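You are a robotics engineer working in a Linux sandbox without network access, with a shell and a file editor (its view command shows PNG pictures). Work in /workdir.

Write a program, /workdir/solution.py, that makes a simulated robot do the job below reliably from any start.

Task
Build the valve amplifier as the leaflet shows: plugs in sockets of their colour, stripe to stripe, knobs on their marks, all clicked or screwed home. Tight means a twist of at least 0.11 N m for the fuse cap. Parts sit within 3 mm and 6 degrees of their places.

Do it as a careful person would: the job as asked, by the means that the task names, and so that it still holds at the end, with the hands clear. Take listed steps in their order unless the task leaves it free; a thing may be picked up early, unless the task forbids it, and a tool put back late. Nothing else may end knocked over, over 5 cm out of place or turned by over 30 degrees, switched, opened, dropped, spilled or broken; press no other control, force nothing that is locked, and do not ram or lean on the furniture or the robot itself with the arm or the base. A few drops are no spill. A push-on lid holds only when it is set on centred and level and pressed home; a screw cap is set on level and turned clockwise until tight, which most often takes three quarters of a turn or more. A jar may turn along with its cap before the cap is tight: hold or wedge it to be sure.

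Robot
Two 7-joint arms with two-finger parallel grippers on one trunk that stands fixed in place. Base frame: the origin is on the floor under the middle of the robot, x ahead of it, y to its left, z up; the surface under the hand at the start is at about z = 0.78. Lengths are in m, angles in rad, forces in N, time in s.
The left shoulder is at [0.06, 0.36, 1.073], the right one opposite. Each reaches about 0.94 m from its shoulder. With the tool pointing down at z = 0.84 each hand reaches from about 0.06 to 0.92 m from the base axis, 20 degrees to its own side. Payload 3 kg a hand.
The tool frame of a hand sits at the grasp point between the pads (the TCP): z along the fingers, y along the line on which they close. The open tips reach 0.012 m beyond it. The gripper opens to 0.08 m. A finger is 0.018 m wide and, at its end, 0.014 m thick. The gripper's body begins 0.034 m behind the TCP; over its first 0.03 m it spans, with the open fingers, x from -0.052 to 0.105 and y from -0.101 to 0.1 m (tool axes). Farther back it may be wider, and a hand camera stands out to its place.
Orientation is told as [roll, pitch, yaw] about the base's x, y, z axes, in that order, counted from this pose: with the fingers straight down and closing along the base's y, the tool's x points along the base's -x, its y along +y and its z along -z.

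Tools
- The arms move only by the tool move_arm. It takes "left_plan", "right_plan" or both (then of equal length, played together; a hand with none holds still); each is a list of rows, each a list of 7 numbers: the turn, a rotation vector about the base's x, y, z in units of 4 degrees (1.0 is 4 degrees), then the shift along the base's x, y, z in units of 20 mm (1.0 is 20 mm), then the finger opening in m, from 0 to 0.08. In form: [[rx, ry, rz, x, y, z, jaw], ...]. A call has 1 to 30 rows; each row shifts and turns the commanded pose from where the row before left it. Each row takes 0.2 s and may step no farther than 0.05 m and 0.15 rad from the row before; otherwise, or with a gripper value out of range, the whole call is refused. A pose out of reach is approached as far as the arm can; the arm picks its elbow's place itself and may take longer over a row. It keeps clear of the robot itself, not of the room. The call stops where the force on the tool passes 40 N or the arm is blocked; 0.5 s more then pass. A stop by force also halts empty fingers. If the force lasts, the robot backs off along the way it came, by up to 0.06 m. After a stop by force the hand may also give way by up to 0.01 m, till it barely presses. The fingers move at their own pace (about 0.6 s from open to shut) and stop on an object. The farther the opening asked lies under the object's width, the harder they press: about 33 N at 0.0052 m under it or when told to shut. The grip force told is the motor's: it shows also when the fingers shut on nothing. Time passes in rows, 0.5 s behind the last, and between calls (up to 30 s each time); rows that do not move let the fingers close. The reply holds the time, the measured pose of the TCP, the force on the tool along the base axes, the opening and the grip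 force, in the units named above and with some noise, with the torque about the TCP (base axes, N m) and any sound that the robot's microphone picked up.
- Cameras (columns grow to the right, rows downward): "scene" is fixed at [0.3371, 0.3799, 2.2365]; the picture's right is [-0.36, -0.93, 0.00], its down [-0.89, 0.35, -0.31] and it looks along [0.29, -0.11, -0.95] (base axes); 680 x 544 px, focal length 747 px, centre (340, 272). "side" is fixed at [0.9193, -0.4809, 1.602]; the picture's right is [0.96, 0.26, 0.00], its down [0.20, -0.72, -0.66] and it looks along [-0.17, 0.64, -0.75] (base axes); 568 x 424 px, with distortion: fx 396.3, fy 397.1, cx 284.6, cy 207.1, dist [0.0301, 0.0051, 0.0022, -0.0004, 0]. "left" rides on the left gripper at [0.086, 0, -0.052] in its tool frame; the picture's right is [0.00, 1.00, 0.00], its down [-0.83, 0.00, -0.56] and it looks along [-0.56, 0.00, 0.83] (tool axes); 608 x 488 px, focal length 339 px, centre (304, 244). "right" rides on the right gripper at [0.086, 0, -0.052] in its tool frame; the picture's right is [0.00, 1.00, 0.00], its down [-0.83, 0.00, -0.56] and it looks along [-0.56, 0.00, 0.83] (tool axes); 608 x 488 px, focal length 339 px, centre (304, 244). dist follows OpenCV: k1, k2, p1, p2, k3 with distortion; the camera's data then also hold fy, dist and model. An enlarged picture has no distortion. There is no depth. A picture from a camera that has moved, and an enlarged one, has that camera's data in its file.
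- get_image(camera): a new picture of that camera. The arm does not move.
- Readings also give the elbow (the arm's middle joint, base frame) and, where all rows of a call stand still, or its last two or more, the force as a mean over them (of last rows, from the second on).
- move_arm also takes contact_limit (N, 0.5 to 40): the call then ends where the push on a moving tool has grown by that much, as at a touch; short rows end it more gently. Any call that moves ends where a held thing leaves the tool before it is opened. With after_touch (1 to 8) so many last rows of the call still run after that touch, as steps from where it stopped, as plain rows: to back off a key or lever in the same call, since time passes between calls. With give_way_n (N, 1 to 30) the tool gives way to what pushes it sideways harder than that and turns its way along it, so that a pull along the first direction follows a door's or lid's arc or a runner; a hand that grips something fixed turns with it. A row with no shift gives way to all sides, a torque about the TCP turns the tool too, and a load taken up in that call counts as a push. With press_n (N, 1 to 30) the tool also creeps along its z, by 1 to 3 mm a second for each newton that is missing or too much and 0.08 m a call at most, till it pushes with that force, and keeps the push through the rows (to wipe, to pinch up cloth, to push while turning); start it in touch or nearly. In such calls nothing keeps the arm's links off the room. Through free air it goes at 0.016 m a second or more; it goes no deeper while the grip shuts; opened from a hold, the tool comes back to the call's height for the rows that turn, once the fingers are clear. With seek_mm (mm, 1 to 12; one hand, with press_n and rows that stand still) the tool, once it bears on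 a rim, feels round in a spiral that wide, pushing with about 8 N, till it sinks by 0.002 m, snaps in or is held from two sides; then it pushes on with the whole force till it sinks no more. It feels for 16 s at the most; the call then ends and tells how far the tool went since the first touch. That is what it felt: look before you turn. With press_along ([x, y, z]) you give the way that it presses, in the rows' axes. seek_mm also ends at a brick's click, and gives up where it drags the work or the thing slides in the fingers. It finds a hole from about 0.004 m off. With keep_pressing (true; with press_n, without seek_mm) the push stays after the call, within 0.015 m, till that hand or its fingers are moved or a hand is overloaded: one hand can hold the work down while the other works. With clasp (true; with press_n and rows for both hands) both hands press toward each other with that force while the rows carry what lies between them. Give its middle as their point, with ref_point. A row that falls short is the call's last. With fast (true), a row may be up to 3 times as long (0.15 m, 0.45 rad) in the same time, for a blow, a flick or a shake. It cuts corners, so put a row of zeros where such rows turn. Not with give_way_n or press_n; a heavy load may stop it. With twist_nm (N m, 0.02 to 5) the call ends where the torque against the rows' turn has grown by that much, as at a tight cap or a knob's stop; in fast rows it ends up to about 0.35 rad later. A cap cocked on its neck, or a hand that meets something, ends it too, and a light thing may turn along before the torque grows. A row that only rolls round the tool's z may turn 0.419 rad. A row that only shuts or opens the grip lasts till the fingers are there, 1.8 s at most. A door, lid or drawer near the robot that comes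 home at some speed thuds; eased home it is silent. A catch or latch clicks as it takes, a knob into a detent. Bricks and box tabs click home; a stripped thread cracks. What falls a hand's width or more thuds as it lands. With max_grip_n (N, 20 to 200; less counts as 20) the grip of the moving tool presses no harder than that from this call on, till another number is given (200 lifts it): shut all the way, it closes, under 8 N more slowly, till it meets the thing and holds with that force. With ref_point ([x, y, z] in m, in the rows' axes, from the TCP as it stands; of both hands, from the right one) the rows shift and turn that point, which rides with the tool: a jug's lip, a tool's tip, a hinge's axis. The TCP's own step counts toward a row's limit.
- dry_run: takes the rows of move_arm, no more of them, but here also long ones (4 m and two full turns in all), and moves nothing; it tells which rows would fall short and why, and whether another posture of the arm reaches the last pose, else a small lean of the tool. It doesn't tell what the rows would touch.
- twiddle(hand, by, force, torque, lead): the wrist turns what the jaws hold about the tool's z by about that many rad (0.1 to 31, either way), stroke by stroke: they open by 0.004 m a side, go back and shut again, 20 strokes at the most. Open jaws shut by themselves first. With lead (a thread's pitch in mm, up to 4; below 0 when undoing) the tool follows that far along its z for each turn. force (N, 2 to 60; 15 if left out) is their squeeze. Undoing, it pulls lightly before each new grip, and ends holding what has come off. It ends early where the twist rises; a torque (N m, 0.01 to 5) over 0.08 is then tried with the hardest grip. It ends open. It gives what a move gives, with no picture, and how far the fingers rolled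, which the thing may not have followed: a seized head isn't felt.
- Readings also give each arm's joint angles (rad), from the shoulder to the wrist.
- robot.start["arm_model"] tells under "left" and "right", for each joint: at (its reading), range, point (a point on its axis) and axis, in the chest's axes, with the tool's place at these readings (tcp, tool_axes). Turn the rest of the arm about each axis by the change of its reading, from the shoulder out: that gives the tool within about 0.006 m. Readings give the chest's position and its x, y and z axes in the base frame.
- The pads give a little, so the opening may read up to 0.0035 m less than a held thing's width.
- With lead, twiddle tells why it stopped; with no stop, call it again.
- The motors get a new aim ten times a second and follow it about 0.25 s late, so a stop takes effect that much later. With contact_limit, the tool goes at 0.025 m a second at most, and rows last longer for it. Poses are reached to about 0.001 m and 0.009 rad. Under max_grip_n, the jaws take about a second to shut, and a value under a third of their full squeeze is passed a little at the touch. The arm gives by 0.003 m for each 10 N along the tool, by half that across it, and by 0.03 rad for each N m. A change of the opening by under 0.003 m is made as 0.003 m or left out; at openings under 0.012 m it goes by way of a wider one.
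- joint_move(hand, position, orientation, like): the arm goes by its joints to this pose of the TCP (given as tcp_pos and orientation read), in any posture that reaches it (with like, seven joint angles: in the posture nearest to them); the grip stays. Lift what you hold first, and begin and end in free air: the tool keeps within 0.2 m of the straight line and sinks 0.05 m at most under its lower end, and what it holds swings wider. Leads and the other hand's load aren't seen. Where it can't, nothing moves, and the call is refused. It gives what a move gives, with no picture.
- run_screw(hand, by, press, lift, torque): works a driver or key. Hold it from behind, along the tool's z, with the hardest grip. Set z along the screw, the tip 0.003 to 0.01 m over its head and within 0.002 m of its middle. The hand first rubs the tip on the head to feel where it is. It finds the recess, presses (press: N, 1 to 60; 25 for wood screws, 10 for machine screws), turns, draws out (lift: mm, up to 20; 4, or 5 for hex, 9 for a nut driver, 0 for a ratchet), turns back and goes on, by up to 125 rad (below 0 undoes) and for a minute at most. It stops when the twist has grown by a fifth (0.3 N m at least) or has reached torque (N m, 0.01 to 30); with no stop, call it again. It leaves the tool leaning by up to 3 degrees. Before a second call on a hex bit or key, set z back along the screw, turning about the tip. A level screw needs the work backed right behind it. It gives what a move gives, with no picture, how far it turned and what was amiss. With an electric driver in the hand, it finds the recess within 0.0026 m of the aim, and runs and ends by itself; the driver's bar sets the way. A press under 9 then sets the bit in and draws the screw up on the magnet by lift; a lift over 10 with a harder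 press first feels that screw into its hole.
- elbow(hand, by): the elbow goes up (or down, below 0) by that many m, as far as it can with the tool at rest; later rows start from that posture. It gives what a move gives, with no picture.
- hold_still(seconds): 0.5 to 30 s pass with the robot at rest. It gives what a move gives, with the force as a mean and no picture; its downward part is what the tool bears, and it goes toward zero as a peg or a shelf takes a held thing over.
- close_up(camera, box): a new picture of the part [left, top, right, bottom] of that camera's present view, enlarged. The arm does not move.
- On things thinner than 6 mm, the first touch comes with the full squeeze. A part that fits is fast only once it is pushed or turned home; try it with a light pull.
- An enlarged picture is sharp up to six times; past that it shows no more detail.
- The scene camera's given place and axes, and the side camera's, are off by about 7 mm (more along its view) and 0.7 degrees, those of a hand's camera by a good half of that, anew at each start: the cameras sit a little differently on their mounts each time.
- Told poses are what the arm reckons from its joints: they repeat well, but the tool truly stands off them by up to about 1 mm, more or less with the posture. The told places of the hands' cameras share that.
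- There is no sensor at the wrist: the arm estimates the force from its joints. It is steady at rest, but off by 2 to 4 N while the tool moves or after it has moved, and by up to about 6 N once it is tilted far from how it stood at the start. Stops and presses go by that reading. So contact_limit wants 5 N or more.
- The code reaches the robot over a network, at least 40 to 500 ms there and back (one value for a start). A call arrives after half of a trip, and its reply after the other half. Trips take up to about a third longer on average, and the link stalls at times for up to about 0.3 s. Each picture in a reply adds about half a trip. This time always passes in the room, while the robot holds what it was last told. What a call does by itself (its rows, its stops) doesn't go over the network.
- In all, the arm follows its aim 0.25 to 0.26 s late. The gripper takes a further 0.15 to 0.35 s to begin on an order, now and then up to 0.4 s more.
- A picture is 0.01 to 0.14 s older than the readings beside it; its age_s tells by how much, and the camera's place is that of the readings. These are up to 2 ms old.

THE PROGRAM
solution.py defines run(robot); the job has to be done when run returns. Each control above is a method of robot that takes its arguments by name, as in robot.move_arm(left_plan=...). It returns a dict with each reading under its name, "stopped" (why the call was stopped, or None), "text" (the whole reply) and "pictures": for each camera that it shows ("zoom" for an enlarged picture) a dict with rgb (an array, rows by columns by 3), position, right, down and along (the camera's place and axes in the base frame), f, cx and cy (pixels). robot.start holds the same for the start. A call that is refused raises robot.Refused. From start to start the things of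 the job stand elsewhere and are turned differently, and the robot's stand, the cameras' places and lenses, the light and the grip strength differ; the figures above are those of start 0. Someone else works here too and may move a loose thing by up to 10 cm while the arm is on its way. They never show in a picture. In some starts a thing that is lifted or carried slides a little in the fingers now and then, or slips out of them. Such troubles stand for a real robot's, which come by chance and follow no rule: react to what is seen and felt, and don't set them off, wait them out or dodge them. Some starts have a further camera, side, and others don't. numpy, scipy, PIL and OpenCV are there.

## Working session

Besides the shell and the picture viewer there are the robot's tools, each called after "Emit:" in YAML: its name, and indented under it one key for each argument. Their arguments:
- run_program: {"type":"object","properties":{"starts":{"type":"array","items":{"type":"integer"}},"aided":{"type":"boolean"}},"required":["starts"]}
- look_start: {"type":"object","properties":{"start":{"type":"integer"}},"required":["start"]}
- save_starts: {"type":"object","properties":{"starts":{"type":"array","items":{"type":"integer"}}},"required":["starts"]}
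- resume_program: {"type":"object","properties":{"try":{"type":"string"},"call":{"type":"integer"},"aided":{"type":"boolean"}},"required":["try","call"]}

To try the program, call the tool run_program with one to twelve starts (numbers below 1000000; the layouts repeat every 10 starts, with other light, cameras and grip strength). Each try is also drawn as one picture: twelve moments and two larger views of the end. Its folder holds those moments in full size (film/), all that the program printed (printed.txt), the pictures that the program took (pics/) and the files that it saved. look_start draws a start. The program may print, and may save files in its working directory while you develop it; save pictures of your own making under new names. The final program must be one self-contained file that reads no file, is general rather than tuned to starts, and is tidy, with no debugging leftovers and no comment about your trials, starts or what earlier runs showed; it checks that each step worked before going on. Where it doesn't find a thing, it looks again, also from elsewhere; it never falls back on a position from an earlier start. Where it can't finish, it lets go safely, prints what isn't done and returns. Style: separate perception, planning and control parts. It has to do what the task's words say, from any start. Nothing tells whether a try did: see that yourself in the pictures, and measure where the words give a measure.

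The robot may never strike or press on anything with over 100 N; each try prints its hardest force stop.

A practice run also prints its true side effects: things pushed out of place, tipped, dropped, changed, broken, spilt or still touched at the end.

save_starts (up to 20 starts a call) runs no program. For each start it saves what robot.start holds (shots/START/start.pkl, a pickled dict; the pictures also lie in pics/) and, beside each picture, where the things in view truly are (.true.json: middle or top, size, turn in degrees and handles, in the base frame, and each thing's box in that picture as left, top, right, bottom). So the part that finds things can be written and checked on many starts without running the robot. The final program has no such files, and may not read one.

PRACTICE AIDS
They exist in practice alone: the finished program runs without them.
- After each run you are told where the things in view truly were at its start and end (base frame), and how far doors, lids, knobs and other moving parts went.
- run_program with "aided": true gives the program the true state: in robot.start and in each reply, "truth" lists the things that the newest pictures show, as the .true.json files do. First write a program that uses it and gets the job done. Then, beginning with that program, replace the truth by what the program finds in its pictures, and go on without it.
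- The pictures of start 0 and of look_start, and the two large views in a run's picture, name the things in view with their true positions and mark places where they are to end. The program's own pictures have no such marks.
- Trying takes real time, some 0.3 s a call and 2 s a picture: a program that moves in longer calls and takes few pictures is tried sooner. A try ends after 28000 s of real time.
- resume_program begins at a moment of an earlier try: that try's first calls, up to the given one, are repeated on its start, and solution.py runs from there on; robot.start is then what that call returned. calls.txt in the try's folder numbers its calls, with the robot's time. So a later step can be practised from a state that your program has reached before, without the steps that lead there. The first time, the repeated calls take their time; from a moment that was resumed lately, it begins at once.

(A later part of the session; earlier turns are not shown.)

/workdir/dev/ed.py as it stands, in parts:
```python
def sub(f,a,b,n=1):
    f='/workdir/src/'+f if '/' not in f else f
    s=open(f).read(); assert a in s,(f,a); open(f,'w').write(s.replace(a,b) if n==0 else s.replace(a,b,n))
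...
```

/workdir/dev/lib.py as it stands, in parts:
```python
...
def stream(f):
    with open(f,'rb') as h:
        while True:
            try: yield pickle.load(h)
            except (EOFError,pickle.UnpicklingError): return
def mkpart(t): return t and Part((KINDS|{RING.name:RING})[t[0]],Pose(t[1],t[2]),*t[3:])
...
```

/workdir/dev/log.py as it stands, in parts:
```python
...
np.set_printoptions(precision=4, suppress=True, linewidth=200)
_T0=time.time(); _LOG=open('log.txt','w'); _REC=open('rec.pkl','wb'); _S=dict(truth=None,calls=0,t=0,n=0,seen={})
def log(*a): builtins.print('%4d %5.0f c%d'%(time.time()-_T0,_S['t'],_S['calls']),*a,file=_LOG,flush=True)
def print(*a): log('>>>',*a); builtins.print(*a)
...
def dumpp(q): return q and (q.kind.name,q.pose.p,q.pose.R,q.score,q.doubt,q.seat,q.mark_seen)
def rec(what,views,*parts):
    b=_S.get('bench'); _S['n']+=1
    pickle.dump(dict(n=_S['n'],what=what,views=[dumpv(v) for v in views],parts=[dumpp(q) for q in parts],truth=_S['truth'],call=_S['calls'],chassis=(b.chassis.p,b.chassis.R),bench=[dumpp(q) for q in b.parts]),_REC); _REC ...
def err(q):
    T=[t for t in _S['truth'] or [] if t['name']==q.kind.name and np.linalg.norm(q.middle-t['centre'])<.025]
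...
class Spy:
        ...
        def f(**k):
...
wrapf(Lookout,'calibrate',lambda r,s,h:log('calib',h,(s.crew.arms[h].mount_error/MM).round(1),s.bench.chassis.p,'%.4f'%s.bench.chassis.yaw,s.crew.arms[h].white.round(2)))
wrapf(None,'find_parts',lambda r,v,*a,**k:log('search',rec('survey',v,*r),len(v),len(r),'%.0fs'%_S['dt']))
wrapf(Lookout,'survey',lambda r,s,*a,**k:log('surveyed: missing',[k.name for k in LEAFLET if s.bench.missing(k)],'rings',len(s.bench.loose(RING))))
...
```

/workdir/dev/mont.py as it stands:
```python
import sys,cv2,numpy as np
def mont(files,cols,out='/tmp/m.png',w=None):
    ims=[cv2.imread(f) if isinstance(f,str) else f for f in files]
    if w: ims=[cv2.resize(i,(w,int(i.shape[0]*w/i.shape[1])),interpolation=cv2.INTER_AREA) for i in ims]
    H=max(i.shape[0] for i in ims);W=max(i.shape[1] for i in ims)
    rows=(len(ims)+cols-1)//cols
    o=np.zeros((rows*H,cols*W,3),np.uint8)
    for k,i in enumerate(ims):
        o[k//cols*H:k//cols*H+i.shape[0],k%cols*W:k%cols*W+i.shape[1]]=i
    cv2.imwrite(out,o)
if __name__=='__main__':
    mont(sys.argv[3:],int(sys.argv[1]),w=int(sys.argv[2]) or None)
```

```bash
cd /workdir && cat src/24_fit.py src/22_chassis.py; ls runs; ls -la runs/022_start36; du -sh runs; df -h . | tail -1
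```

```text
# ---- Fitting a part's outline to the edges in some views -----------------------------

VIEW_ERROR = 0.5 * MM       # how far one view may be off against the others


@dataclass
class Edges:
    """Points of an outline and, across each, the offsets and strengths of the nearest edges."""
    points: np.ndarray
    normals: np.ndarray
    weights: np.ndarray
    offsets: np.ndarray
    strengths: np.ndarray

    @staticmethod
    def joined(several):
        return Edges(*(np.concatenate(column) for column in zip(*(vars(some).values() for some in several))))


def strongest(points, normals, weights, ticks, response, strength):
    before, at, after = response[:, :-2], response[:, 1:-1], response[:, 2:]
    strengths = (at > before) * (at >= after) * strength[:, 1:-1]
    offsets = ticks[1:-1] + (ticks[1] - ticks[0]) * peak_offset(before, at, after)
    best = np.argsort(-strengths, axis=1)[:, :4]
    return Edges(points, normals, weights, *(np.take_along_axis(a, best, axis=1) for a in (offsets, strengths)))


def find_edges(view, kind, pose, reach, space):
    """Sharp changes of tone near the part's edges."""
    eye, pixel = view.camera.p, view.pixel_size(pose.p)
    points, tangents = kind.shape.outline(pose.inverse().apply(eye), np.clip(kind.shape.radius / 5, 2 * MM, 4 * MM))
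    seen = view.shows(pose.apply(points), space)
    points, tangents = pose.apply(points[seen]), tangents[seen] @ pose.R.T
    rays = unit(points - eye)
    across = np.cross(rays, tangents)
    normals, step = unit(across), max(0.15 * MM, 0.6 * pixel)
    ticks = np.arange(-round(reach / step) - 4, round(reach / step) + 5) * step
    beside = np.linspace(-1, 1, 5)[:, None, None] * max(1 * MM, 1.8 * pixel) * np.cross(normals, rays)
    profiles = view.sample(view.tones, (points + beside)[:, :, None] + ticks[:, None] * normals[:, None]).mean(axis=0)
    contrast = np.linalg.norm(ndimage.gaussian_filter1d(profiles, 1.2, axis=1, order=1), axis=2)
    noise = 0.006 + 0.75 * (np.quantile(contrast, 0.3) if contrast.size else 0)
    strength = np.maximum(contrast - noise, 0) / (contrast + noise)
    return strongest(points, normals, np.linalg.norm(across, axis=1), ticks, contrast, strength)


def looks_of(kind, pose):
    """A lying shield mirrors the ceiling all along; one that stands shows only its upper rim."""
    if kind is SHIELD and pose.lean > 30 * DEG:
        return [("metal", SHIELD_FOOT if pose.lean > 150 * DEG else kind.shape)]
    return kind.looks


def unhidden(view, kind, pose, solid, points, space):
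    """Which points of one of a part's coloured solids the view shows."""
    seen, back = view.shows(points, space), pose.inverse()
    for other in [other for _, other in looks_of(kind, pose)] + [CAN_TOP] * (kind is CAPACITOR):
        if other is not solid:
            seen &= exposed(other, back.apply(points), back.apply(view.camera.p))
    return seen


def silhouette(view, solid, pose):
    """Points round a convex solid as the view shows it, and the directions that lead out of it."""
    corners = pose.apply(solid.hull)
    corners = corners[cv2.convexHull(view.project(corners).astype(np.float32), returnPoints=False)[:, 0]]
    sides = np.roll(corners, -1, axis=0) - corners
    across = np.cross(unit(corners - view.camera.p), sides)
    marks = np.concatenate([[0], np.cumsum(np.linalg.norm(across, axis=1))])
    places = np.interp(inner_ticks(0, marks[-1], 4 * MM), marks, np.arange(len(marks)))
    side = places.astype(int)
    points = corners[side] + (places - side)[:, None] * sides[side]
    return points, unit(across[side]) * np.sign(dot(across[side], points - corners.mean(axis=0)))[:, None]


def find_borders(view, kind, pose, reach, space):
    """Where the colours of the part's materials end, near their silhouettes."""
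    ticks, found = np.arange(-reach - 6 * MM, reach + 6 * MM, 1 * MM), []
    for material, solid in looks_of(kind, pose):
        points, normals = silhouette(view, solid, pose)
        seen = unhidden(view, kind, pose, solid, points, space)
        points, normals = points[seen], normals[seen]
        profiles = view.sample(view.likeness(material), points[:, None] + ticks[:, None] * normals[:, None]) / 255
        drop = np.maximum(-6 * ndimage.gaussian_filter1d(profiles, 2.4, axis=1, order=1), 0)
        found.append(strongest(points, normals, np.ones(len(points)), ticks, drop, drop))
    return Edges.joined(found)


def snap_to_edges(slopes, edges, starts, pull, widths):
    """Moves each start to where the outline lies on the most edges, and returns the best one.

    The unknowns are in units of their expected errors and drawn toward pull; slopes tells how
    far each one moves each point across the outline. Also returns each point's support.
    """
    slopes, offsets, strengths, x = (a.astype(np.float32) for a in (slopes, edges.offsets, edges.strengths, starts))
    for width in widths:
        kernel = strengths * np.exp(-0.5 * np.minimum(((offsets - (x @ slopes.T)[..., None]) / width) ** 2, 30))
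        support, targets = kernel.max(axis=2), offsets[np.arange(len(offsets)), kernel.argmax(axis=2)]
        weighted = slopes.T * (0.5 * support * edges.weights / width ** 2)[:, None]
        x = np.linalg.solve(weighted @ slopes + np.eye(len(pull)), weighted @ targets[..., None] + pull[:, None])[..., 0]
        x = x.astype(np.float32)
    best = np.argmax(support @ edges.weights - ((x - pull) ** 2).sum(axis=1))
    return x[best].astype(float), support[best]


def fit_outline(kind, pose, views, spread, space=None):
    """The pose near this one at which the part fits the views best, and the share of its outline found.

    The columns of spread are the expected errors, each a shift and a turn about the part's middle.
    """
    random, count = np.random.default_rng(0), spread.shape[1]
    doubt = max(np.linalg.norm(spread[:3], axis=0).max(), 0.7 * kind.size * np.linalg.norm(spread[3:], axis=0).max())
    fine = max(0.25 * MM, 0.55 * np.median([view.pixel_size(pose.p) for view in views]))
    stages = [(find_borders, 3 * doubt, 2 * MM, 30), (find_borders, 8 * MM, 1.5 * MM, 8)] if doubt > 4.5 * MM else []
    stages += [(find_edges, np.clip(2.5 * doubt, 3 * MM, 7 * MM), fine, 50), (find_edges, 2.5 * MM, fine, 10),
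               (find_edges, 2 * MM, fine, 1)]
    moved, score = np.zeros(count), 0.0
    for find, reach, width, tries in stages:
        found = [find(view, kind, pose, reach, space) for view in views]
        edges, middle = Edges.joined(found), pose.apply(kind.middle)
        if len(edges.points) < 12:
            score = 0.0
            continue
        slopes = np.hstack([edges.normals, np.cross(edges.points - middle, edges.normals)]) @ spread
        slips = block_diag(*[some.normals @ view.camera.R[:, :2] for some, view in zip(found, views)])
        pull = np.concatenate([-moved, np.zeros(slips.shape[1])])
        starts = random.normal(size=(tries, len(pull))) * np.linspace(0, 0.5 * reach / doubt, tries)[:, None]
        widths = np.geomspace(max(reach / 5, 2 * width), width, 5).repeat(2)
        x, support = snap_to_edges(np.hstack([slopes, VIEW_ERROR * slips]), edges, starts, pull, widths.tolist())
        change = spread @ x[:count]
        pose, moved = pose.turned(change[3:], middle).shifted(change[:3]), moved + x[:count]
        score = support @ edges.weights / (edges.weights.sum() + 5)
    return pose, score


def colour_merit(likenesses, strictness):
    """From pairs of the likeness inside and round a part, one pair for each of its materials."""
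    contrasts = [np.maximum(inside * (inside - strictness * around), 0.04 * inside) for inside, around in likenesses]
    return np.prod(contrasts, axis=0) ** (1 / len(contrasts))


@cache
def core_points(solid):
    """Points well inside a solid; a hollow one is too thin to keep off its skin."""
    points = np.random.default_rng(0).uniform(solid.hull.min(axis=0), solid.hull.max(axis=0), (1500, 3))
    return points[solid.holds(points, 0 if solid.hollow else -1.5 * MM)][:80]


def colour_score(kind, pose, views, space=None):
    """From 0 to 1, how well the colours in and round the part's silhouettes suit it.

    Shadows look black and the deck looks like glass, so these count for less round a part.
    """
    likenesses = []
    for material, solid in looks_of(kind, pose):
        inside, around = [], []
        for view in views:
            points, normals = silhouette(view, solid, pose)
            for values, some in ((inside, pose.apply(core_points(solid))), (around, points + 4 * MM * normals)):
                values.extend(view.sample(view.likeness(material), some)[unhidden(view, kind, pose, solid, some, space)])
        if len(inside) > 8:
            inside, around = (np.sum(values) / 255 / (len(values) + 5) for values in (inside, around))
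            likenesses.append((inside, around * (0.4 if material in ("black", "glass") else 1)))
        elif len(views) > 1:
            return 0.0
    return colour_merit(likenesses, 1.5) if likenesses else 0.0


def spigot_score(pose, views, space):
    """How blue it is where a capacitor's spigot would stick out."""
    points = np.array([(x, y, -6) for x in (-2, 0, 2) for y in (-2, 0, 2)]) * MM
    values = []
    for view in views:
        seen = exposed(CAN, points, pose.inverse().apply(view.camera.p)) & view.shows(pose.apply(points), space)
        values.extend(view.sample(view.likeness("blue"), pose.apply(points))[seen] / 255)
    return np.sum(values) / (len(values) + 3)


def end_for_end(pose, solid):
    return pose @ Pose((solid.bottom + solid.top) * UP, rot_y(np.pi))


def lookalikes(kind, pose, rough):
    """The pose and others in which the part looks much the same."""
    if kind is COVER:
        return [pose @ Pose(R=rot_z(turn * DEG)) for turn in ((0, 45, 90, 135) if rough else (0, 90))]
    if kind is CAPACITOR and pose.lean > 30 * DEG:
        return [pose, end_for_end(pose, CAN)]
    return [pose]


def tumbles(kind, pose):
    """The ways in which a part about as high as it is wide may rest with its middle at the same place."""
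    if kind is COVER:
        faces = [np.eye(3), rot_y(np.pi), *rot_z(np.arange(4) * np.pi / 2) @ rot_y(np.pi / 2)]
        axes = [pose.R @ face @ rot_z(turn) for face in faces for turn in (0, np.pi / 2)]
    else:
        axes = [np.eye(3), rot_y(np.pi), *rot_z(np.arange(8) * np.pi / 4) @ rot_y(np.pi / 2)]
    return [Pose(pose.apply(kind.middle), R) @ Pose(-kind.middle) for R in axes]


def fit_part(kind, pose, views, spread, space=None):
    pose, outline = fit_outline(kind, pose, views, spread, space)
    if kind is CAPACITOR:
        outline *= 0.9 + 0.25 * spigot_score(pose, views, space)
    colour = colour_score(kind, pose, views, space)
    if kind is COVER:       # its flat faces may mirror a light, and nothing else has its shape
        colour = max(colour, outline - 0.3)
    return Part(kind, pose, np.sqrt(outline * colour))


def fit_likeliest(kind, poses, views, spread, space):
    return max((fit_part(kind, pose, views, spread, space) for pose in poses), key=lambda part: part.score)


def freedom(level, vertical, lean, turn):
    return np.diag([level, level, vertical, lean, lean, turn])


def registered(kind, pose, view, space):
    """The pose, shifted across the line of sight to where this one view has the part."""
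    return fit_outline(kind, pose, [view], np.vstack([view.camera.R[:, :2], np.zeros((3, 2))]) * MM, space)[0]


def rim_relief(pose, view, space):
    """How much the tone varies across the rim at a shield's top. Its true top is ridged, its foot is flat."""
    radii, outward = np.arange(16.5, 19.1, 0.125) * MM, heading(np.arange(360) * DEG)
    points = registered(SHIELD, pose, view, space).apply(outward[:, None] * radii[:, None] + SHIELD.shape.top * UP)
    tones = ndimage.uniform_filter1d(view.sample(view.tones[..., 0], points), 9, axis=0, mode="wrap")
    ranges = np.ptp(np.lib.stride_tricks.sliding_window_view(tones, 10, axis=1), axis=2).min(axis=1)
    return np.median([0, *ranges[view.shows(points[:, len(radii) // 2], space)]])


def face_blueness(pose, view, space):
    """How blue the face at a capacitor's top is. Its true top is bare metal."""
    points = pose.apply(np.concatenate([r * MM * heading(np.arange(20) * 18 * DEG) for r in (3, 7, 11)]) + CAN.top * UP)
    colours = view.sample(cv2.blur(view.rgb, (5, 5)), points[view.shows(points, space)]) / view.white
    return np.median([0.1, *shade(colours)[:, 2]])


def face_depth(pose, view, space):
    """How much darker it is just inside the rim at a cover's top than on that rim. Its true top is closed."""
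    pose, outward = registered(COVER, pose, view, space), heading(np.arange(48) * 7.5 * DEG)
    rim = outward / np.max(abs(outward[:, :2]) / (COVER_BOX.high[:2] - 3 * MM), axis=1)[:, None] + COVER_BOX.top * UP
    inside, on = (view.sample(view.tones[..., 0], pose.apply(rim + side * 1.6 * MM * outward)) for side in (-1, 1))
    return np.median([0, *abs(on - inside)[view.shows(pose.apply(rim), space)]])


def ribbing(pose, view, space):
    """How much more ribbed the upper half of a fuse cap looks than the lower one. Its true ribs are at the top."""
    pose = registered(FUSE_CAP, pose, view, space)
    outward = heading(bearing(pose.inverse().apply(view.camera.p)) + np.arange(-55, 56) * DEG)
    roughness = []
    for middle in (15, 5):
        points = pose.apply(12.5 * MM * outward + np.linspace(middle - 3, middle + 3, 25)[:, None, None] * MM * UP)
        tones = view.sample(view.tones[..., 0], points).mean(axis=0)
        ripples = abs(tones - ndimage.median_filter(tones, 13))[view.shows(points[12], space)]
        roughness.append(np.sum(ripples) / (len(ripples) + 1) + 0.002)
    return np.log(roughness[0] / roughness[1])


def top_likeness(kind, pose, view, space):
    """Toward 2 if what the pose takes for a part's top looks like it, toward -2 if it looks like the foot."""
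    if kind is SHIELD:
        return np.clip((rim_relief(pose, view, space) - 0.032) / 0.015, -1, 2)
    if kind is COVER:
        return np.clip((0.17 - face_depth(pose, view, space)) / 0.15, -2, 1)
    if kind is FUSE_CAP:
        return np.clip(1.5 * ribbing(pose, view, space), -2, 2)
    return np.clip((0.1 - face_blueness(pose, view, space)) / 0.25, -2, 2)


def read_mark(kind, pose, view, space=None):
    """How far a stripe or pointer is turned from where the pose has it, and how clearly it shows."""
    pose = registered(kind, pose, view, space)
    turns = np.arange(-180, 180) * DEG
    z, r = np.linspace(*kind.mark.ends, 9).T[:, :, None]
    brightness = kind.mark.contrast * np.log((cv2.blur(view.rgb, (3, 3)) / view.white).min(axis=2) + 10).astype(np.float32)

    def strip(offset):
        outward = heading(turns + kind.mark.bearing + offset / r)
        points = pose.apply(r[..., None] * outward + z[..., None] * UP)
        seen = view.shows(points[4], space)
        if kind.plug:
            seen &= outward[4] @ unit(pose.inverse().apply(view.camera.p) * [1, 1, 0]) > 0.35
        return np.where(seen, view.sample(brightness, points), np.nan)

    middle = np.mean([strip(offset) for offset in np.linspace(-0.4, 0.4, 5) * kind.mark.width], axis=0)
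    beside = np.maximum(*[strip(side * (kind.mark.width / 2 + 1.5 * MM)) for side in (-1, 1)])
    response = np.nan_to_num(np.sort(middle - beside, axis=0)[3])
    peak = np.argmax(response)
    near = np.arange(-12, 13)
    weights = np.maximum(response[(peak + near) % 360] - response[peak] / 2, 0) + 1e-9
    turn = turns[peak] + np.average(near, weights=weights) * DEG
    if kind.mark is POINTER:
        turn += pointer_skew(pose @ Pose(R=rot_z(turn)), view, brightness)
    return turn, response[peak]


def pointer_skew(pose, view, darkness):
    """The angle of a pointer's edges to the x axis of the pose. It does not depend on where the knob's middle is."""
    step = 0.05 * MM
    along, across = np.arange(4 * MM, 9.6 * MM, 4 * step), np.arange(-2.5 * MM, 2.5 * MM, step)
    points = grid(across, along, POINTER.ends[:1, 0])[:, [1, 0, 2]]
    patch = view.sample(darkness, pose.apply(points)).reshape(len(along), -1)
    slopes = ndimage.gaussian_filter1d(np.exp(-patch), 2.5, axis=1, order=1)
    near, far = np.triu_indices(len(along), len(along) // 2)
    skews = []
    for side in (-1, 1):
        weights = np.maximum(side * slopes - 0.5 * np.max(side * slopes, axis=1, keepdims=True), 1e-9)
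        edge = weights @ across / weights.sum(axis=1)
        skews.extend((edge[far] - edge[near]) / (along[far] - along[near]))
    return np.arctan(np.median(skews))


# ---- The chassis, which also serves to calibrate the cameras -------------------------

def spot_chassis(view):
    """A rough chassis pose from the pattern of its red and blue sockets, or None."""
    rgb = cv2.GaussianBlur(view.rgb.astype(np.float32), (0, 0), 1.0) + 6
    red = rgb[..., 0] > 2.8 * np.maximum(rgb[..., 1], rgb[..., 2])
    blue = (rgb[..., 2] > 1.8 * rgb[..., 0]) & (rgb[..., 2] > 1.25 * rgb[..., 1])
    height = TABLE_HEIGHT + MAT_THICKNESS + DECK_HEIGHT + SOCKET_HEIGHT
    found = []
    for mask in (red, blue):
        closed = cv2.morphologyEx(mask.astype(np.uint8), cv2.MORPH_CLOSE, np.ones((5, 5), np.uint8))
        found.append(np.array([view.at_height(middle, height) for middle, _ in blobs(closed, 25)]))
    reds, blues = found
    best, least = None, 20 * MM
    if len(reds) < 2 or len(blues) < 2:
        return None
    for a, b in itertools.permutations(reds, 2):
        pose = Pose((a + b) / 2, rot_z(bearing(a - b) - np.pi / 2)) @ Pose(-np.mean(DRIVER.seats, axis=0))
        misfit = sum(level_distance(seen, pose.apply(seat)).min()
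                     for kind, seen in ((DRIVER, reds), (CAPACITOR, blues)) for seat in kind.seats) / 2
        if misfit < least:
            best, least = pose, misfit
    return best


class Landmark:
    """A flat pattern on the chassis, drawn by a function of x and y."""

    STEP = 0.3 * MM

    def __init__(self, places, half, brightness, valid):
        self.places = [np.array(place) for place in places]
        self.half = half
        count = 2 * round(half / self.STEP) + 1
        x, y = np.meshgrid(*[(np.arange(4 * count) - (4 * count - 1) / 2) * self.STEP / 4] * 2, indexing="ij")
        drawing = cv2.resize(brightness(x, y).astype(np.float32), (count, count), interpolation=cv2.INTER_AREA)
        self.pattern = cv2.GaussianBlur(drawing, (0, 0), 1.2)
        self.mask = cv2.resize(valid(x, y).astype(np.float32), (count, count), interpolation=cv2.INTER_NEAREST)

    def match(self, view, brightness, frame, reach):
        """The pixel of the pattern that is expected at this frame, or None."""
        if not view.contains(frame.p, self.half / view.pixel_size(frame.p)):
            return None
        patch = view.patch(brightness, frame, self.half + reach, self.STEP)
        fit = np.nan_to_num(cv2.matchTemplate(patch, self.pattern, cv2.TM_CCOEFF_NORMED, mask=self.mask), 0, 0, 0, 0)
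        i, j = np.unravel_index(np.argmax(fit), fit.shape)
        if not (0.8 < fit[i, j] < 1.01 and 0 < min(i, j) and max(i, j) < len(fit) - 1):
            return None
        offset = np.array([i + peak_offset(*fit[i - 1:i + 2, j]), j + peak_offset(*fit[i, j - 1:j + 2])])
        return view.project(frame.p + frame.R[:, :2] @ (offset - (len(fit) - 1) / 2) * self.STEP)


def socket_face(x, y):
    keyhole = (np.hypot(x, y) < 4.4 * MM) | ((abs(y) < 1.7 * MM) & (x < 0) & (x > -7 * MM))
    pins = heading((np.arange(8) + 0.5) * np.pi / 4) * 9.5 * MM
    pinholes = np.any([np.hypot(x - px, y - py) < 1.3 * MM for px, py, _ in pins], axis=0)
    return 1.0 - keyhole - 0.85 * pinholes


SOCKET_FACES = Landmark(
    [seat for kind in (DRIVER, POWER, CAPACITOR) for seat in kind.seats], 14 * MM, socket_face,
    lambda x, y: (np.hypot(x, y) < 13.5 * MM) & ~((abs(y) < 3 * MM) & (x < -10 * MM)))
KNOB_MARKS = Landmark(
    [(-56.5 * MM, seat[1], 0.0) for seat in KNOB.seats], 6 * MM,
    lambda x, y: (abs(x) < 3.5 * MM) & (abs(y) < 0.8 * MM), lambda x, y: abs(y) < 3.5 * MM)


def sight_landmarks(view, chassis, reach, landmarks=(SOCKET_FACES, KNOB_MARKS)):
    """Pairs of a point in the chassis frame and the pixel where the view shows it."""
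    brightness = view.rgb.max(axis=2).astype(np.float32)
    pairs = [(place, mark.match(view, brightness, chassis @ Pose(place), reach))
             for mark in landmarks for place in mark.places]
    return [(place, pixel) for place, pixel in pairs if pixel is not None]


def calibrate(views, chassis, spread):
    """Fits a camera's mount error and the chassis pose to views of the chassis.

    spread holds the expected errors of the mount's shift and turn and of the chassis's.
    Returns the mount error, the chassis pose and the number of views that took part.
    """
    def placed(x):
        return Pose(chassis.p + x[6:9], rot_z(x[9]) @ chassis.R)

    def misfit(x):
        parts = [x / prior]
        for view, places, pixels in seen:
            scale = view.pixel_size(chassis.p) / (0.4 * MM)
            parts.append(((view.remount(x).project(placed(x).apply(places)) - pixels) * scale).ravel())
        return np.concatenate(parts)

    prior = np.repeat(spread, [3, 3, 3, 1])
    solution, seen = np.zeros(10), []
    for reach, landmarks in ((22 * MM, [SOCKET_FACES]), (4 * MM, [SOCKET_FACES, KNOB_MARKS])):
        pairs = [sight_landmarks(view.remount(solution), placed(solution), reach, landmarks) for view in views]
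        seen = [(view, *map(np.array, zip(*found))) for view, found in zip(views, pairs) if len(found) >= 3]
        solution = least_squares(misfit, solution, x_scale=prior).x
        solution = least_squares(misfit, solution, x_scale=prior, loss="soft_l1", f_scale=2.0).x
    return solution[:6], placed(solution), len(seen)


def deck_colour(views, chassis):
    """The colour that the grey deck has in these views, at a mean of 1."""
    points = chassis.apply(np.array([(x, y, 0) for x in (-100, -35, 30) for y in (-110, -36, 36, 110)]) * MM)
    colours = np.concatenate([view.sample(cv2.blur(view.rgb, (5, 5)), points[view.shows(points)]) for view in views])
    return np.median(colours / (colours.mean(axis=1, keepdims=True) + 1e-3), axis=0)


002_start0
003_start0
004_start0
005_start0
006_start2
007_start2
008_start0
009_start1
009_start10
009_start14
009_start17
009_start2
009_start3
009_start4
009_start5
009_start6
009_start7
009_start8
009_start9
010_start9
011_start9
012_start9
013_start9
014_start0
014_start1
014_start6
015_start0
016_start0
017_start0
018_start0
018_start1
018_start6
018_start9
019_start20
019_start21
019_start22
019_start23
019_start24
019_start25
019_start26
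019_start27
019_start28
019_start29
020_start22
020_start23
020_start24
020_start25
020_start27
020_start28
021_start2
021_start3
021_start7
022_start30
022_start31
022_start34
022_start36
022_start39
total 4880
drwxr-xr-x  2 agent agent    4096 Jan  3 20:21 .
drwxr-xr-x 59 agent agent    4096 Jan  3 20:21 ..
-rw-r--r--  1 agent agent   47639 Jan  1  1970 calls.txt
-rw-r--r--  1 agent agent 1660015 Jan  1  1970 film.png
-rw-r--r--  1 agent agent   45108 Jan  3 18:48 log.txt
-rw-r--r--  1 agent agent    1002 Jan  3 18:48 printed.txt
-rw-r--r--  1 agent agent  124851 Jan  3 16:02 solution.py
-rw-r--r--  1 agent agent 3093206 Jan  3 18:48 trace.pkl
556M	runs
/dev/vda        252G  2.1G   80G   3% /
```

```bash
cd /workdir/dev && python - <<'E'
from ed import *
import inspect; print(inspect.getsource(sub))
E
cat t_plan.py mkbench.py; grep -n ">>>\|== step" ../runs/022_start36/log.txt | cut -c1-170 | head -60
```

```text
def sub(f,a,b,n=1):
    f='/workdir/src/'+f if '/' not in f else f
    s=open(f).read(); assert a in s,(f,a); open(f,'w').write(s.replace(a,b) if n==0 else s.replace(a,b,n))

from lib import *
KINDS[RING.name]=RING
B=pickle.load(open('/workdir/dev/benches.pkl','rb'))
s=pickle.load(open('/workdir/shots/0/start.pkl','rb')); reaches={h:Reach(s['arm_model'][h],s['chest position']) for h in HANDS}
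def mkbench(st):
    ch,parts=B[st]; b=Bench(Pose(*ch)); b.parts=[Part(KINDS[n],Pose(p,R),sc,mark_seen=1) for n,p,R,sc in parts]; return b
def desc(m): return '%s%s%s(%d/%d,%.1f)'%(m.part.kind.name[:3],m.hand[0].upper(),'>ring' if m.ring else '>mat' if m.seat is None else m.seat,180-(m.part.pose@m.grip).lean/DEG+.5,180-(m.goal@m.grip).lean/DEG+.5,m.cost)
def sim(b,verbose=True):
    P=Planner(b,reaches); o=[]; t=time.time(); ok=True
    for kind in LEAFLET:
        for i in range(16):
            if not b.free_seats(kind): break
            m=P.next_move(kind)
            if m is None: o.append('FAIL '+kind.name+str([q.middle.round(3) for q in b.loose(kind)])); ok=False; break
            o.append(desc(m))
            if kind is FUSE_CAP and m.seat is not None: o.append('stroke %.0f'%(P.stroke(m.hand,b.space(m.part),kind,m.goal@m.grip)[1]/DEG))
            b.swap(m.part,replace(m.part,pose=m.goal,seat=m.seat))
        else: o.append('LOOP'); ok=False
    if verbose: print('%.0fs'%(time.time()-t),*o,flush=True)
    return ok,o
if __name__=='__main__':
    for st in [int(a) for a in sys.argv[1:]] or STARTS[:10]:
        print(st,end=' '); sim(mkbench(st))
from lib import *
out={}
for st in STARTS:
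    V,ch,T=dataset(st)
    for vs in (V[:6],V[6:]):
        w=deck_colour(vs,ch)
        for v in vs: v.white=w
    want={**{k:len(k.seats) for k in LEAFLET},RING:9}
    found=find_parts(V,ch,want,[(s,ch@Pose(p)) for s,p in CHASSIS_SOLIDS],Space(ch,[]))
    parts=[]
    for q in found:
        if q.score>.2 and sum(p.kind is q.kind for p in parts)<want[q.kind] and not any(overlap(q,p) for p in parts): parts.append(q)
    parts+=[Part(RING,Pose([*q.pose.p[:2],ch.p[2]+MAT.top])) for q in parts if q.kind.plug and q.standing]
    out[st]=((ch.p,ch.R),[(q.kind.name,q.pose.p,q.pose.R,q.score) for q in parts]); print(st,len(parts),flush=True)
pickle.dump(out,open('/workdir/dev/benches.pkl','wb'))
34: 497   247 c142 == step transformer cover [] MB 535
60: 762   379 c219 >>> FUMBLED capacitor can [0.7874 0.2603 0.9804]
61: 762   379 c219 >>> Setback: fumble.
87:1177   566 c329 >>> Setback: no way was found to take a capacitor can.
93:1376   660 c378 >>> Setback: no way was found to take a capacitor can.
98:1551   733 c424 >>> Setback: no way was found to take a capacitor can.
104:1784   842 c472 >>> Setback: no way was found to take a capacitor can.
110:1990   934 c521 >>> Setback: no way was found to take a capacitor can.
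114:2144   998 c565 == step capacitor can [0] MB 593
124:2256  1050 c584 >>> Setback: no way was found to take a rectifier valve.
131:2464  1150 c639 >>> Setback: no way was found to take a rectifier valve.
138:2705  1259 c693 >>> Setback: no way was found to take a rectifier valve.
146:2943  1366 c749 >>> Setback: no way was found to take a rectifier valve.
153:3157  1462 c800 >>> Setback: no way was found to take a rectifier valve.
159:3347  1550 c849 >>> Setback: no way was found to take a rectifier valve.
164:3540  1639 c898 == step rectifier valve [0] MB 606
253:4593  2015 c1114 == step power valve [] MB 606
260:4648  2038 c1126 >>> FUMBLED driver valve [0.6947 0.2842 0.9167]
261:4648  2038 c1126 >>> Setback: fumble.
312:5328  2297 c1288 == step driver valve [] MB 606
320:5407  2331 c1302 >>> FUMBLED valve shield [ 0.6778 -0.044   0.9787]
321:5407  2331 c1302 >>> Setback: fumble.
348:5874  2515 c1408 >>> Setback: the valve shield does not go in.
377:6345  2765 c1528 == step valve shield [] MB 606
385:6383  2789 c1541 >>> FUMBLED control knob [0.6816 0.0319 0.9715]
386:6383  2789 c1541 >>> Setback: fumble.
405:6641  2928 c1620 >>> Setback: the control knob does not sit right.
426:6810  2994 c1652 >>> Setback: no way was found to take a control knob.
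432:6960  3072 c1700 >>> Setback: no way was found to take a control knob.
437:7092  3134 c1742 >>> Setback: no way was found to take a control knob.
443:7309  3246 c1793 >>> Setback: no way was found to take a control knob.
447:7436  3306 c1836 == step control knob [2] MB 606
454:7509  3341 c1849 >>> FUMBLED pilot jewel [ 0.6356 -0.123   0.903 ]
455:7509  3341 c1849 >>> Setback: fumble.
471:7794  3463 c1920 == step pilot jewel [] MB 606
544:9971  3970 c2073 == step fuse cap [] MB 606
545:9980  3974 c2074 >>> Not done: capacitor can, rectifier valve, control knob.
```

```bash
cd /workdir/runs && awk '{c=substr($3,2)+0; if (c>=1570 && c<=1625) print}' 022_start36/log.txt | cut -c1-230; cat ../dev/show.py ../dev/an.py ../dev/fumble.py
```

```text
6486  2848 c1584 search #167 20 36 13s
6486  2848 c1584 search #168 20 1 0s
6522  2875 c1590 examine #169 2 OK from s0.41 control knob [ 0.699 -0.001  0.844] s0.69 M 1.00 
6522  2875 c1590 surveyed: missing [] rings 9
6524  2875 c1590 plan 3s control knob [ 0.657 -0.15   0.798] right -> 0 tilt 9/5 cost 0.4 grip [ 0.  0. 23.]
6544  2887 c1594 examine #170 2 OK from s0.56 control knob [ 0.657 -0.15   0.798] s0.66 M 1.00 ERR [ 0.4 -0.1  0.6] lean 0/0 yaw 0.1
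6548  2887 c1594 plan 3s control knob [ 0.658 -0.212  0.798] right -> 0 tilt 9/5 cost 0.4 grip [ 0.  0. 23.]
6561  2895 c1598 examine #171 2 OK from s0.57 control knob [ 0.657 -0.212  0.798] s0.77 M 1.00 ERR [0.1 0.2 0.6] lean 0/0 yaw -0.1
6564  2895 c1598 plan 3s control knob [ 0.657 -0.212  0.798] right -> 0 tilt 5/5 cost 0.3 grip [ 0.  0. 23.]
6572  2902 c1600   confirm #172 True d0.4/0.1 s0.76 M control knob ERR [0.1 0.2 0.6] lean 0/0 yaw -0.1
6579  2905 c1603   lower False [0.1 0.3 0.7] [ 0.2  0.2 -0.2] [-0.5  2.9  1. ] 0.0416
6584  2907 c1604   taken 0.0198 0.024 41.9
6595  2910 c1606   held #173 s0.70/0.73 d [ 0.1  0.2 -1.1] [-0.2 -0.   0. ] M ERR [ 0.3 -0.6  0.9] lean 0/0 yaw -15.0 prior ERR [ 0.3 -0.9  2. ] lean 0/0 yaw -15.0
6609  2915 c1609   lower True [ 0.6 -0.1  1.1] [ 0.1 -0.   0. ] [1.5 2.4 1.8] 0.0198
6618  2917 c1611    ! move_arm heard: snap 
6618  2917 c1611   push True h-0.2 [-5.2 -4.5 23.7]
6630  2921 c1615   SEATED #174 False d0.3/15.0 s0.69 M control knob ERR [-0.2  0.2  0.6] lean 0/0 yaw -15.0
6641  2928 c1620 examine #175 2 OK from s0.77 control knob [0.66  0.09  0.845] s0.72 M 1.00 ERR [-0.2 -0.   0.6] lean 0/0 yaw -0.1
6641  2928 c1620 >>> Setback: the control knob does not sit right.
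6652  2928 c1620 plan 10s control knob [0.66  0.09  0.845] right -> 0 tilt 5/5 cost 0.5 grip [ 0.  0. 23.]
6666  2942 c1622   confirm #176 True d0.3/0.1 s0.71 M control knob ERR [-0.2 -0.   0.6] lean 0/0 yaw -0.1
6673  2947 c1624   lower False [-0.1 -0.   0.2] [-0.1 -0.1  0.1] [-1.7  3.   1.3] 0.0416
6680  2948 c1625   taken 0.0196 0.024 42.2
from lib import *
# show.py run n n n ... : draw recorded views with prior (cyan) and fit (magenta)
run=sys.argv[1]; want=[int(x) for x in sys.argv[2:]]; ims=[]
for r in stream(f'/workdir/runs/{run}/rec.pkl'):
    if r['n'] in want:
        ps=[mkpart(t) for t in r['parts']]
        for d in r['views']:
            v=mkview(d)
            items=[(q.kind,q.pose,(255,255,0) if i==0 and r['what']!='survey' else (255,0,255)) for i,q in enumerate(ps) if q and (r['what']!='survey' or q.score>.33)]
            ims.append(label(draw(v,items,g=float(os.environ.get('G',.5))),'#%d %s %s'%(r['n'],r['what'],' '.join('%.2f'%q.score for q in ps[:2] if q))))
            if os.environ.get('RAW'): ims.append(gam(v.rgb,float(os.environ.get('G',.5))))
    if r['n']>=max(want): break
cols=int(os.environ.get('C',min(len(ims),4 if len(ims)>6 else 3))); w=min(608,1600//cols); ims=[cv2.resize(i,(w,w*488//608),interpolation=cv2.INTER_AREA) for i in ims]
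ims+=[0*ims[0]]*(-len(ims)%cols)
cv2.imwrite('/tmp/m.png',np.vstack([np.hstack(ims[i:i+cols]) for i in range(0,len(ims),cols)]))
import sys,re,glob
# anomalies in logs
def nums(s): return [float(x) for x in re.findall(r'-?\d+\.?\d*',s)]
ctx=int(sys.argv[2]) if len(sys.argv)>2 else 1
lvl=int(sys.argv[3]) if len(sys.argv)>3 else 1
for f in sorted(glob.glob(f'/workdir/runs/{sys.argv[1]}/log.txt')):
    L=[re.sub(r' +',' ',l.rstrip()).replace('[ ','[') for l in open(f)]; show=set()
    print('#####',f.split('/')[-2],L[-1][:40],'moves',sum(' taken ' in l for l in L))
    for i,l in enumerate(L):
        if '>>>' in l or 'REFUSED' in l or 'Error' in l:
            show|=set(range(i-(ctx if 'built' not in l and 'Not done' not in l else 0),i+1))
        elif ' ! ' in l and 'heard: snap' not in l and 'twiddle' not in l: show.add(i)
        elif lvl:
            if 'SEATED' in l and ' False' in l or 'missing [\'' in l or 'push False' in l: show.add(i)
            m=re.search(r'ERR \[(.*?)\] lean (\d+)/(\d+)( yaw (\S+))?',l)
            if m and 'REJECT' not in l:
                e=nums(m[1]); yaw=abs(float(m[5] or 0))*(' M ' in l or 'SEATED' in l)
                if (max(map(abs,e))>3.2 or abs(int(m[2])-int(m[3]))>3 or yaw>2.6) and (lvl>1 or 'SEATED' in l): show.add(i)
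    for i in sorted(show):
        if i>=0: print(re.sub(r'^ ?\d+ \d+ ','',L[i])[:170])


_F=dict(left=None,now=None)
_bring,_play=Fitter.bring,Arm.play
def _b(s):
    if _F['left'] is None:
        _F['rnd']=np.random.default_rng(int(abs(s.move.part.middle[0])*1e7)); _F['left']={k for k in LEAFLET if _F['rnd'].random()<(.3 if k in(RECTIFIER,POWER,DRIVER) else .7)}
    if s.kind in _F['left'] and (s.move.seat is not None or _F['rnd'].random()<.3): _F['left'].discard(s.kind); _F['now']=s.kind
    _bring(s)
def _p(a,poses,**k):
    if _F['now'] and a.load:
        n=max(3,int(len(poses)*_F['rnd'].uniform(.3,.8))); kind=_F['now']; _F['now']=None
        if n>3: _play(a,poses[:n-3])
        a.jaw=min(a.width+.02,.08); _play(a,poses[n-3:n+2]); log('>>> FUMBLED',kind.name,poses[n-1].p); a.load=None
        raise Setback('fumble')
    return _play(a,poses,**k)
Fitter.bring,Arm.play=_b,_p
```

```bash
cd /workdir/dev && python - <<'E'
from ed import *
sub('/workdir/dev/log.py',"_REC=open('rec.pkl','wb'); ","")
sub('/workdir/dev/log.py',"bench=[dumpp(q) for q in b.parts]),_REC); _REC.flush(); return","bench=[dumpp(q) for q in b.parts]),h:=open('rec%02d.pkl'%(_S['n']//25),'ab')); h.close(); return")
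sub('/workdir/dev/log.py',"def rec(what,views,*parts):","def rec(what,views,*parts):\n    if what=='survey':\n        if _S.get('sv')==_S['calls'] or _S.get('svid')==id(views): what,views='deck',[]\n        else: _S['svid']=id(views); _S['keep']=views if False else None")
sub('/workdir/dev/log.py',"    if what=='survey':\n        if _S.get('sv')==_S['calls'] or _S.get('svid')==id(views): what,views='deck',[]\n        else: _S['svid']=id(views); _S['keep']=views if False else None\n","")
sub('/workdir/dev/log.py',"rec('survey',v,*r)","(rec('deck',[],*r) if k['on_deck'] else rec('survey',v,*r))")
sub('/workdir/dev/lib.py',"""    with open(f,'rb') as h:
        while True:
            try: yield pickle.load(h)
            except (EOFError,pickle.UnpicklingError): return""","""    for g in sorted(glob.glob(f.replace('rec.pkl','rec*.pkl'))):
        with open(g,'rb') as h:
            while True:
                try: yield pickle.load(h)
                except (EOFError,pickle.UnpicklingError): break""")
E
grep -n "rec.pkl" *.py | cut -c1-140; sed -n 76,88p ../runs/022_start36/log.txt | cut -c1-200;  sed -n 114,124p ../runs/022_start36/log.txt | cut -c1-200; time python t_plan.py 6
```

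```text
kn.py:5:    R={r['n']:dict(what=r['what'],parts=r['parts'],tool=r['views'][0]['tool'] if r['views'] else None,op=r['views'][0]['opening'] if
lib.py:33:    for g in sorted(glob.glob(f.replace('rec.pkl','rec*.pkl'))):
marks.py:4:for f in sorted(glob.glob('/workdir/runs/%s/rec.pkl'%sys.argv[1])):
rims.py:4:for f in sorted(glob.glob('/workdir/runs/%s/rec.pkl'%sys.argv[1])):
shields.py:3:for fn in sorted(glob.glob('/workdir/runs/%s/rec.pkl'%sys.argv[1])):
show.py:4:for r in stream(f'/workdir/runs/{run}/rec.pkl'):
t_all.py:5:for f in sorted(glob.glob(f'/workdir/runs/{pat}/rec.pkl')):
t_deck.py:4:    R=list(stream(f'/workdir/runs/{run}/rec.pkl')); r=[r for r in R if r['what']=='survey'][-1]
t_knob.py:6:for fn in sorted(glob.glob('/workdir/runs/%s/rec.pkl'%sys.argv[1])):
t_rec.py:3:for f in sorted(glob.glob(f'/workdir/runs/{pat}/rec.pkl')):
t_sc.py:3:for f in sorted(glob.glob(f'/workdir/runs/{sys.argv[1]}/rec.pkl')):
t_sh.py:2:for fn in sorted(glob.glob('/workdir/runs/%s/rec.pkl'%sys.argv[1])):
t_tum.py:3: for f in sorted(glob.glob(f'/workdir/runs/{pat}/rec.pkl')):
tum.py:19: for f in sorted(glob.glob(f'/workdir/runs/{pat}/rec.pkl')):
1085   534 c306 plan 0s capacitor can [0.599 0.334 0.831] left -> 1 tilt 10/10 cost 0.2 grip [-1.  0. 63.]
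1091   537 c308   confirm #34 True d1.0/0.4 s0.63 M capacitor can ERR [-0.6  0.3  0.3] lean 0/0 yaw 0.9
1097   540 c311   lower False [0.7 0.1 0.3] [-0.1  0.2  0.1] [0.4 1.  0.6] 0.0488
1102   542 c312   taken 0.0306 0.031 42.2
1113   545 c314   held #35 s0.67/0.67 d [ 0.4 -0.5 -0.7] [-0.6 -0.7 -1. ] M ERR [ 0.1 -0.3 -0.2] lean 1/0 yaw -0.3 prior ERR [ 0.  -0.1  0.5] lean 0/0 yaw 0.7
1133   552 c318   lower True [ 0.9 -0.2  1.1] [-0.1 -0.1  0.3] [ 0.8 -0.3  1.8] 0.0306
1148   555 c321    ! move_arm heard: snap 
1148   555 c321   push True h-0.4 [-9.2  3.2 23.8]
1160   559 c325   SEATED #36 True d0.2/0.5 s0.56 M capacitor can ERR [-0.2  0.1  0.3] lean 0/0 yaw -1.0
1176   566 c329 examine #37 2 OK from s0.55 rectifier valve [0.683 0.295 0.808] s0.49 ERR [0.6 0.2 1.1] lean 85/85
1177   566 c329 plan 1s None
1177   566 c329 >>> Setback: no way was found to take a capacitor can.
1323   628 c374 search #38 20 70 22s
2144   998 c565 == step capacitor can [0] MB 593
2146   998 c565 plan 1s driver valve [0.546 0.384 0.801] left -> ring tilt 22/70 cost 1.5 grip [-6. -0. 34.]
2183  1019 c569 examine #51 2 OK from s0.55 driver valve [0.545 0.384 0.803] s0.62 ERR [ 0.2  1.2 -0. ] lean 93/92
2184  1019 c569 plan 1s driver valve [0.545 0.384 0.803] left -> ring tilt 43/50 cost 1.4 grip [-5. -0. 36.]
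2201  1028 c572   confirm #52 True d0.2/-0.0 s0.56  driver valve ERR [ 0.2  1.2 -0. ] lean 93/92
2210  1034 c575   lower False [ 0.  -0.1 -0. ] [-0.1 -0.1  0. ] [-0.9  0.6  2.2] 0.0458
2214  1035 c576   taken 0.0269 0.028 41.5
2234  1042 c579   held #53 s0.46/0.41 d [-0.2 -0.4 -0. ] [-0.3  0.4 -0. ]  ERR [-0.2  0.3  1. ] lean 1/1 yaw 101.1 prior ERR [-0.3  0.5  1. ] lean 0/1 yaw 101.1
2246  1046 c581   lower True [ 0.2 -0.5 -0.4] [-0.2  0.   0. ] [1.2 2.  3.5] 0.0269
2256  1050 c584 plan 1s None
2256  1050 c584 >>> Setback: no way was found to take a rectifier valve.
6 34s traL2(0/0,0.6) traL0(10/10,0.8) traR1(15/15,0.9) capL>ring(40/50,3.7) capL1(10/10,0.2) capR>ring(45/50,4.6) capL0(20/20,0.7) recL>mat(32/22,8.4) recL>ring(22/70,3.6) recL0(0/0,0.0) powL>mat(1/0,2.0) powL>ring(20/70,1.8) powL1(0/0,0.0) powL>ring(21/70,2.3) powL2(0/0,0.0) powL>mat(9/14,3.7) powL>ring(22/70,2.9) powL3(0/0,0.0) powL>ring(26/70,4.0) powL0(10/10,0.2) driL>ring(42/50,2.0) driL1(0/0,0.0) driL>ring(24/70,3.7) driL0(0/0,0.0) valR0(0/0,0.6) valR1(16/15,0.9) conL0(50/50,2.9) conR1(10/10,0.8) conL2(10/10,0.9) pilR0(5/5,1.0) fusR>mat(4/5,1.5) fusL0(0/0,0.3) stroke 18
real	0m34.150s
user	0m36.036s
sys	0m0.441s
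```

```bash
cd /workdir/dev && cat slips.py drop.py; python slips.py '0[12]*' | cut -c1-200
```

```text
from lib import *
for f in sorted(glob.glob('/workdir/runs/%s/trace.pkl'%sys.argv[1])):
    T=list(stream(f)); grips=0
    for i,(n,k,o) in enumerate(T):
        h='left' if 'left_plan' in k else 'right'
        if n=='move_arm' and len(k[h+'_plan'])==1 and k[h+'_plan'][0][6]==0 and T[i-1][2].get(h+'_grasp_force',99)<5: grips+=1
        if 'left the tool' in (o.get('stopped') or ''):
            print(f[-21:-10],i,'grip',grips,len(k[h+'_plan']),[l[:18] for l in o['text'].splitlines() if 'stopped' in l],T[i-1][2].get(h+'_tcp_pos'),o[h+'_tcp_pos'],T[i-1][2].get(h+'_width'),o[h+'_width'],[(round(T[j][2].get('time_s',0)-o['time_s'],1),l) for j in range(i,i+4) for l in T[j][2]['text'].splitlines() if 'heard' in l])


def _drops(robot):
    B=Builder(robot); bench=B.bench; L=B.lookout; L.survey()
    rnd=np.random.default_rng(int(abs(bench.chassis.p[1])*1e5))
    deck=[(-35,-100),(-40,40),(-40,130),(-85,-20),(30,35)]; rnd.shuffle(deck)
    todo=[(KNOB,0,140),(KNOB,0,90),(JEWEL,0,rnd.choice([90,140])),(FUSE_CAP,0,rnd.choice([90,140])),(COVER,0,80),(SHIELD,1,rnd.choice([0,60])),(rnd.choice([POWER,RECTIFIER]),1,60),(rnd.choice([DRIVER,CAPACITOR]),1,60)]
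    done=[]
    for kind,ondeck,lean in todo:
        try:
            parts=sorted(bench.loose(kind),key=lambda q:not q.standing)
            for q in parts:
                sp=bench.space(q)
                spots=[bench.chassis@Pose([*np.array(d)*MM,0]) for d in deck] if ondeck else sp.bare_spots(.05,[np.array([.75,q.middle[1],0])]*3)
                goals=[s@Pose(UP*(kind.size+.022),rot_z(y)@rot_y(lean*DEG))@Pose(-kind.middle) for s in spots[:3] for y in np.arange(8)*np.pi/4]
                m=cheapest(B.planner.moves(q,goals,sp))
                if m: break
            else: log('cannot',kind.name); continue
            q=bench.swap(q,L.examine(q,m.hand)); m=cheapest(B.planner.moves(q,goals,bench.space(q)))
            F=Fitter(m,B.crew,B.planner,L); F.take(); F.bring(); F.arm.line(m.goal@m.grip,8*MM)
            g=replace(q,pose=m.goal,seat=9); F.let_go(g); done.append(g); log('DROPPED',kind.name,g.middle,lean)
            if ondeck: deck.sort(key=lambda d:-level_distance(bench.chassis.apply([*np.array(d)*MM,0]),g.middle)); deck.pop()
        except Exception as e: log('failed',kind.name,traceback.format_exc()); B.crew.free_hands()
    B.crew.park(bench.space(floor=.11)); robot.get_image(camera='scene'); log('RESUME HERE')
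    for g in done: bench.swap(g,None)
    views=[]; sp=bench.space(floor=UNSEEN_HEIGHT)
    for hand in HANDS:
        arm=B.crew.call(hand,sp); views+=[arm.picture() for _ in L.visits(arm,sp,survey_tour(arm.reach,sp,bench.chassis,0.35*heading(2.4)))]
    rec('survey',views); B.crew.park(sp); T=robot.get_image(camera='scene')['truth']
    for g in done:
        c=[np.array(t['centre']) for t in T if t['name']==g.kind.name]
        if g.kind in(KNOB,JEWEL,FUSE_CAP): c+=[p.apply(g.kind.middle) for p in ColourField(views,bench.chassis,[]).candidates(g.kind,True,6)]
        c=min(c,key=lambda p:level_distance(p,g.middle)); q=Part(g.kind,Pose(c-g.kind.middle))
        arm=B.crew.call(min(HANDS,key=lambda h:level_distance(B.crew.arms[h].reach.shoulder,c)),sp); tour=CloseTour(arm.reach,sp,bench.space(),q)
        vs=[arm.picture(c,g.kind.size+.02) for _ in L.visits(arm,sp,(tour.next_pose(q,arm.joints[-1]) for _ in range(4)))]
        log('close',g.kind.name,c,rec('examine',vs,q,None))
_run=_drops
/018_start0 219 grip 8 30 ['stopped in row 6 ('] [0.6755, 0.4335, 0.8621] [0.6825, 0.4249, 0.9075] 0.0305 0.0 []
/018_start9 500 grip 18 26 ['stopped in row 5 ('] [0.602, 0.6041, 0.8822] [0.6117, 0.5909, 0.912] 0.0288 0.0 []
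020_start24 170 grip 5 18 ['stopped in row 15 '] [0.6018, 0.2359, 0.8641] [0.7749, 0.0814, 0.9789] 0.0309 0.0 []
020_start25 405 grip 14 27 ['stopped in row 5 ('] [0.7531, 0.3753, 0.8807] [0.7526, 0.3706, 0.9116] 0.0286 0.0 []
020_start25 779 grip 27 21 ['stopped in row 5 ('] [0.8546, -0.4351, 0.8379] [0.8263, -0.3574, 0.8593] 0.0374 0.0 []
020_start27 369 grip 14 14 ['stopped in row 4 ('] [0.8016, 0.2854, 0.8885] [0.8007, 0.2754, 0.9219] 0.0309 0.0 []
020_start28 538 grip 16 20 ['stopped in row 12 '] [0.5605, 0.422, 0.8074] [0.5879, 0.4894, 0.8983] 0.0285 0.0 [(1.4, 'heard: crash')]
/021_start7 132 grip 4 30 ['stopped in row 14 '] [0.5992, -0.3569, 0.8377] [0.6595, -0.2389, 0.8693] 0.0384 0.0 []
022_start31 773 grip 27 28 ['stopped in row 8 ('] [0.5496, 0.451, 0.8063] [0.4828, 0.4381, 0.8499] 0.0265 0.0 [(0.0, 'heard: crash')]
022_start31 1076 grip 29 25 ['stopped in row 6 ('] [0.7329, -0.1097, 0.837] [0.7239, -0.0888, 0.8702] 0.0381 0.0 []
022_start31 1323 grip 33 16 ['stopped in row 6 ('] [0.6227, -0.3033, 0.8135] [0.6348, -0.1705, 0.8535] 0.0194 0.0 []
```

```bash
cd /workdir/dev && cat top.py
```

```text
from t_plan import *
def top(b,k=1.0,extra=None):
    im=np.full((int(520*k),int(1000*k),3),200,np.uint8); inv=b.chassis.inverse()
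    px=lambda P:np.stack([(0.5-P[...,1])*1000*k,(0.26-P[...,0])*1000*k],-1)
    def poly(P,c): h=cv2.convexHull(px(P).astype(np.int32)); cv2.fillConvexPoly(im,h,c); cv2.polylines(im,[h],True,(0,0,0))
    poly(MAT.hull,(120,160,120))
    for s,p in CHASSIS_SOLIDS: poly(s.hull+p,(170,170,170))
    col={RING:(80,160,220),COVER:(40,40,40),CAPACITOR:(255,80,0),RECTIFIER:(90,90,90),POWER:(20,60,120),DRIVER:(0,0,255),SHIELD:(230,230,230),KNOB:(180,240,250),JEWEL:(0,200,0),FUSE_CAP:(0,0,0)}
    for q in sorted(b.parts,key=lambda q:q.middle[2]):
        P=(inv@q.pose); poly(P.apply(q.kind.shape.hull),col[q.kind])
        if q.kind.plug: cv2.circle(im,tuple(px(P.p).astype(int).tolist()),3,(255,255,255),-1)
    if extra is not None:
        for p in px(inv.apply(extra)).astype(int): cv2.circle(im,tuple(p.tolist()),1,(255,0,255))
    return im
if __name__=='__main__':
    ims=[label(top(mkbench(st),.75),str(st)) for st in range(10)]
    cv2.imwrite('/tmp/m.png',np.vstack([np.hstack(ims[i:i+2]) for i in range(0,10,2)]))
```

```bash
cd /workdir/dev && python top.py
```

```text
(no output)
```

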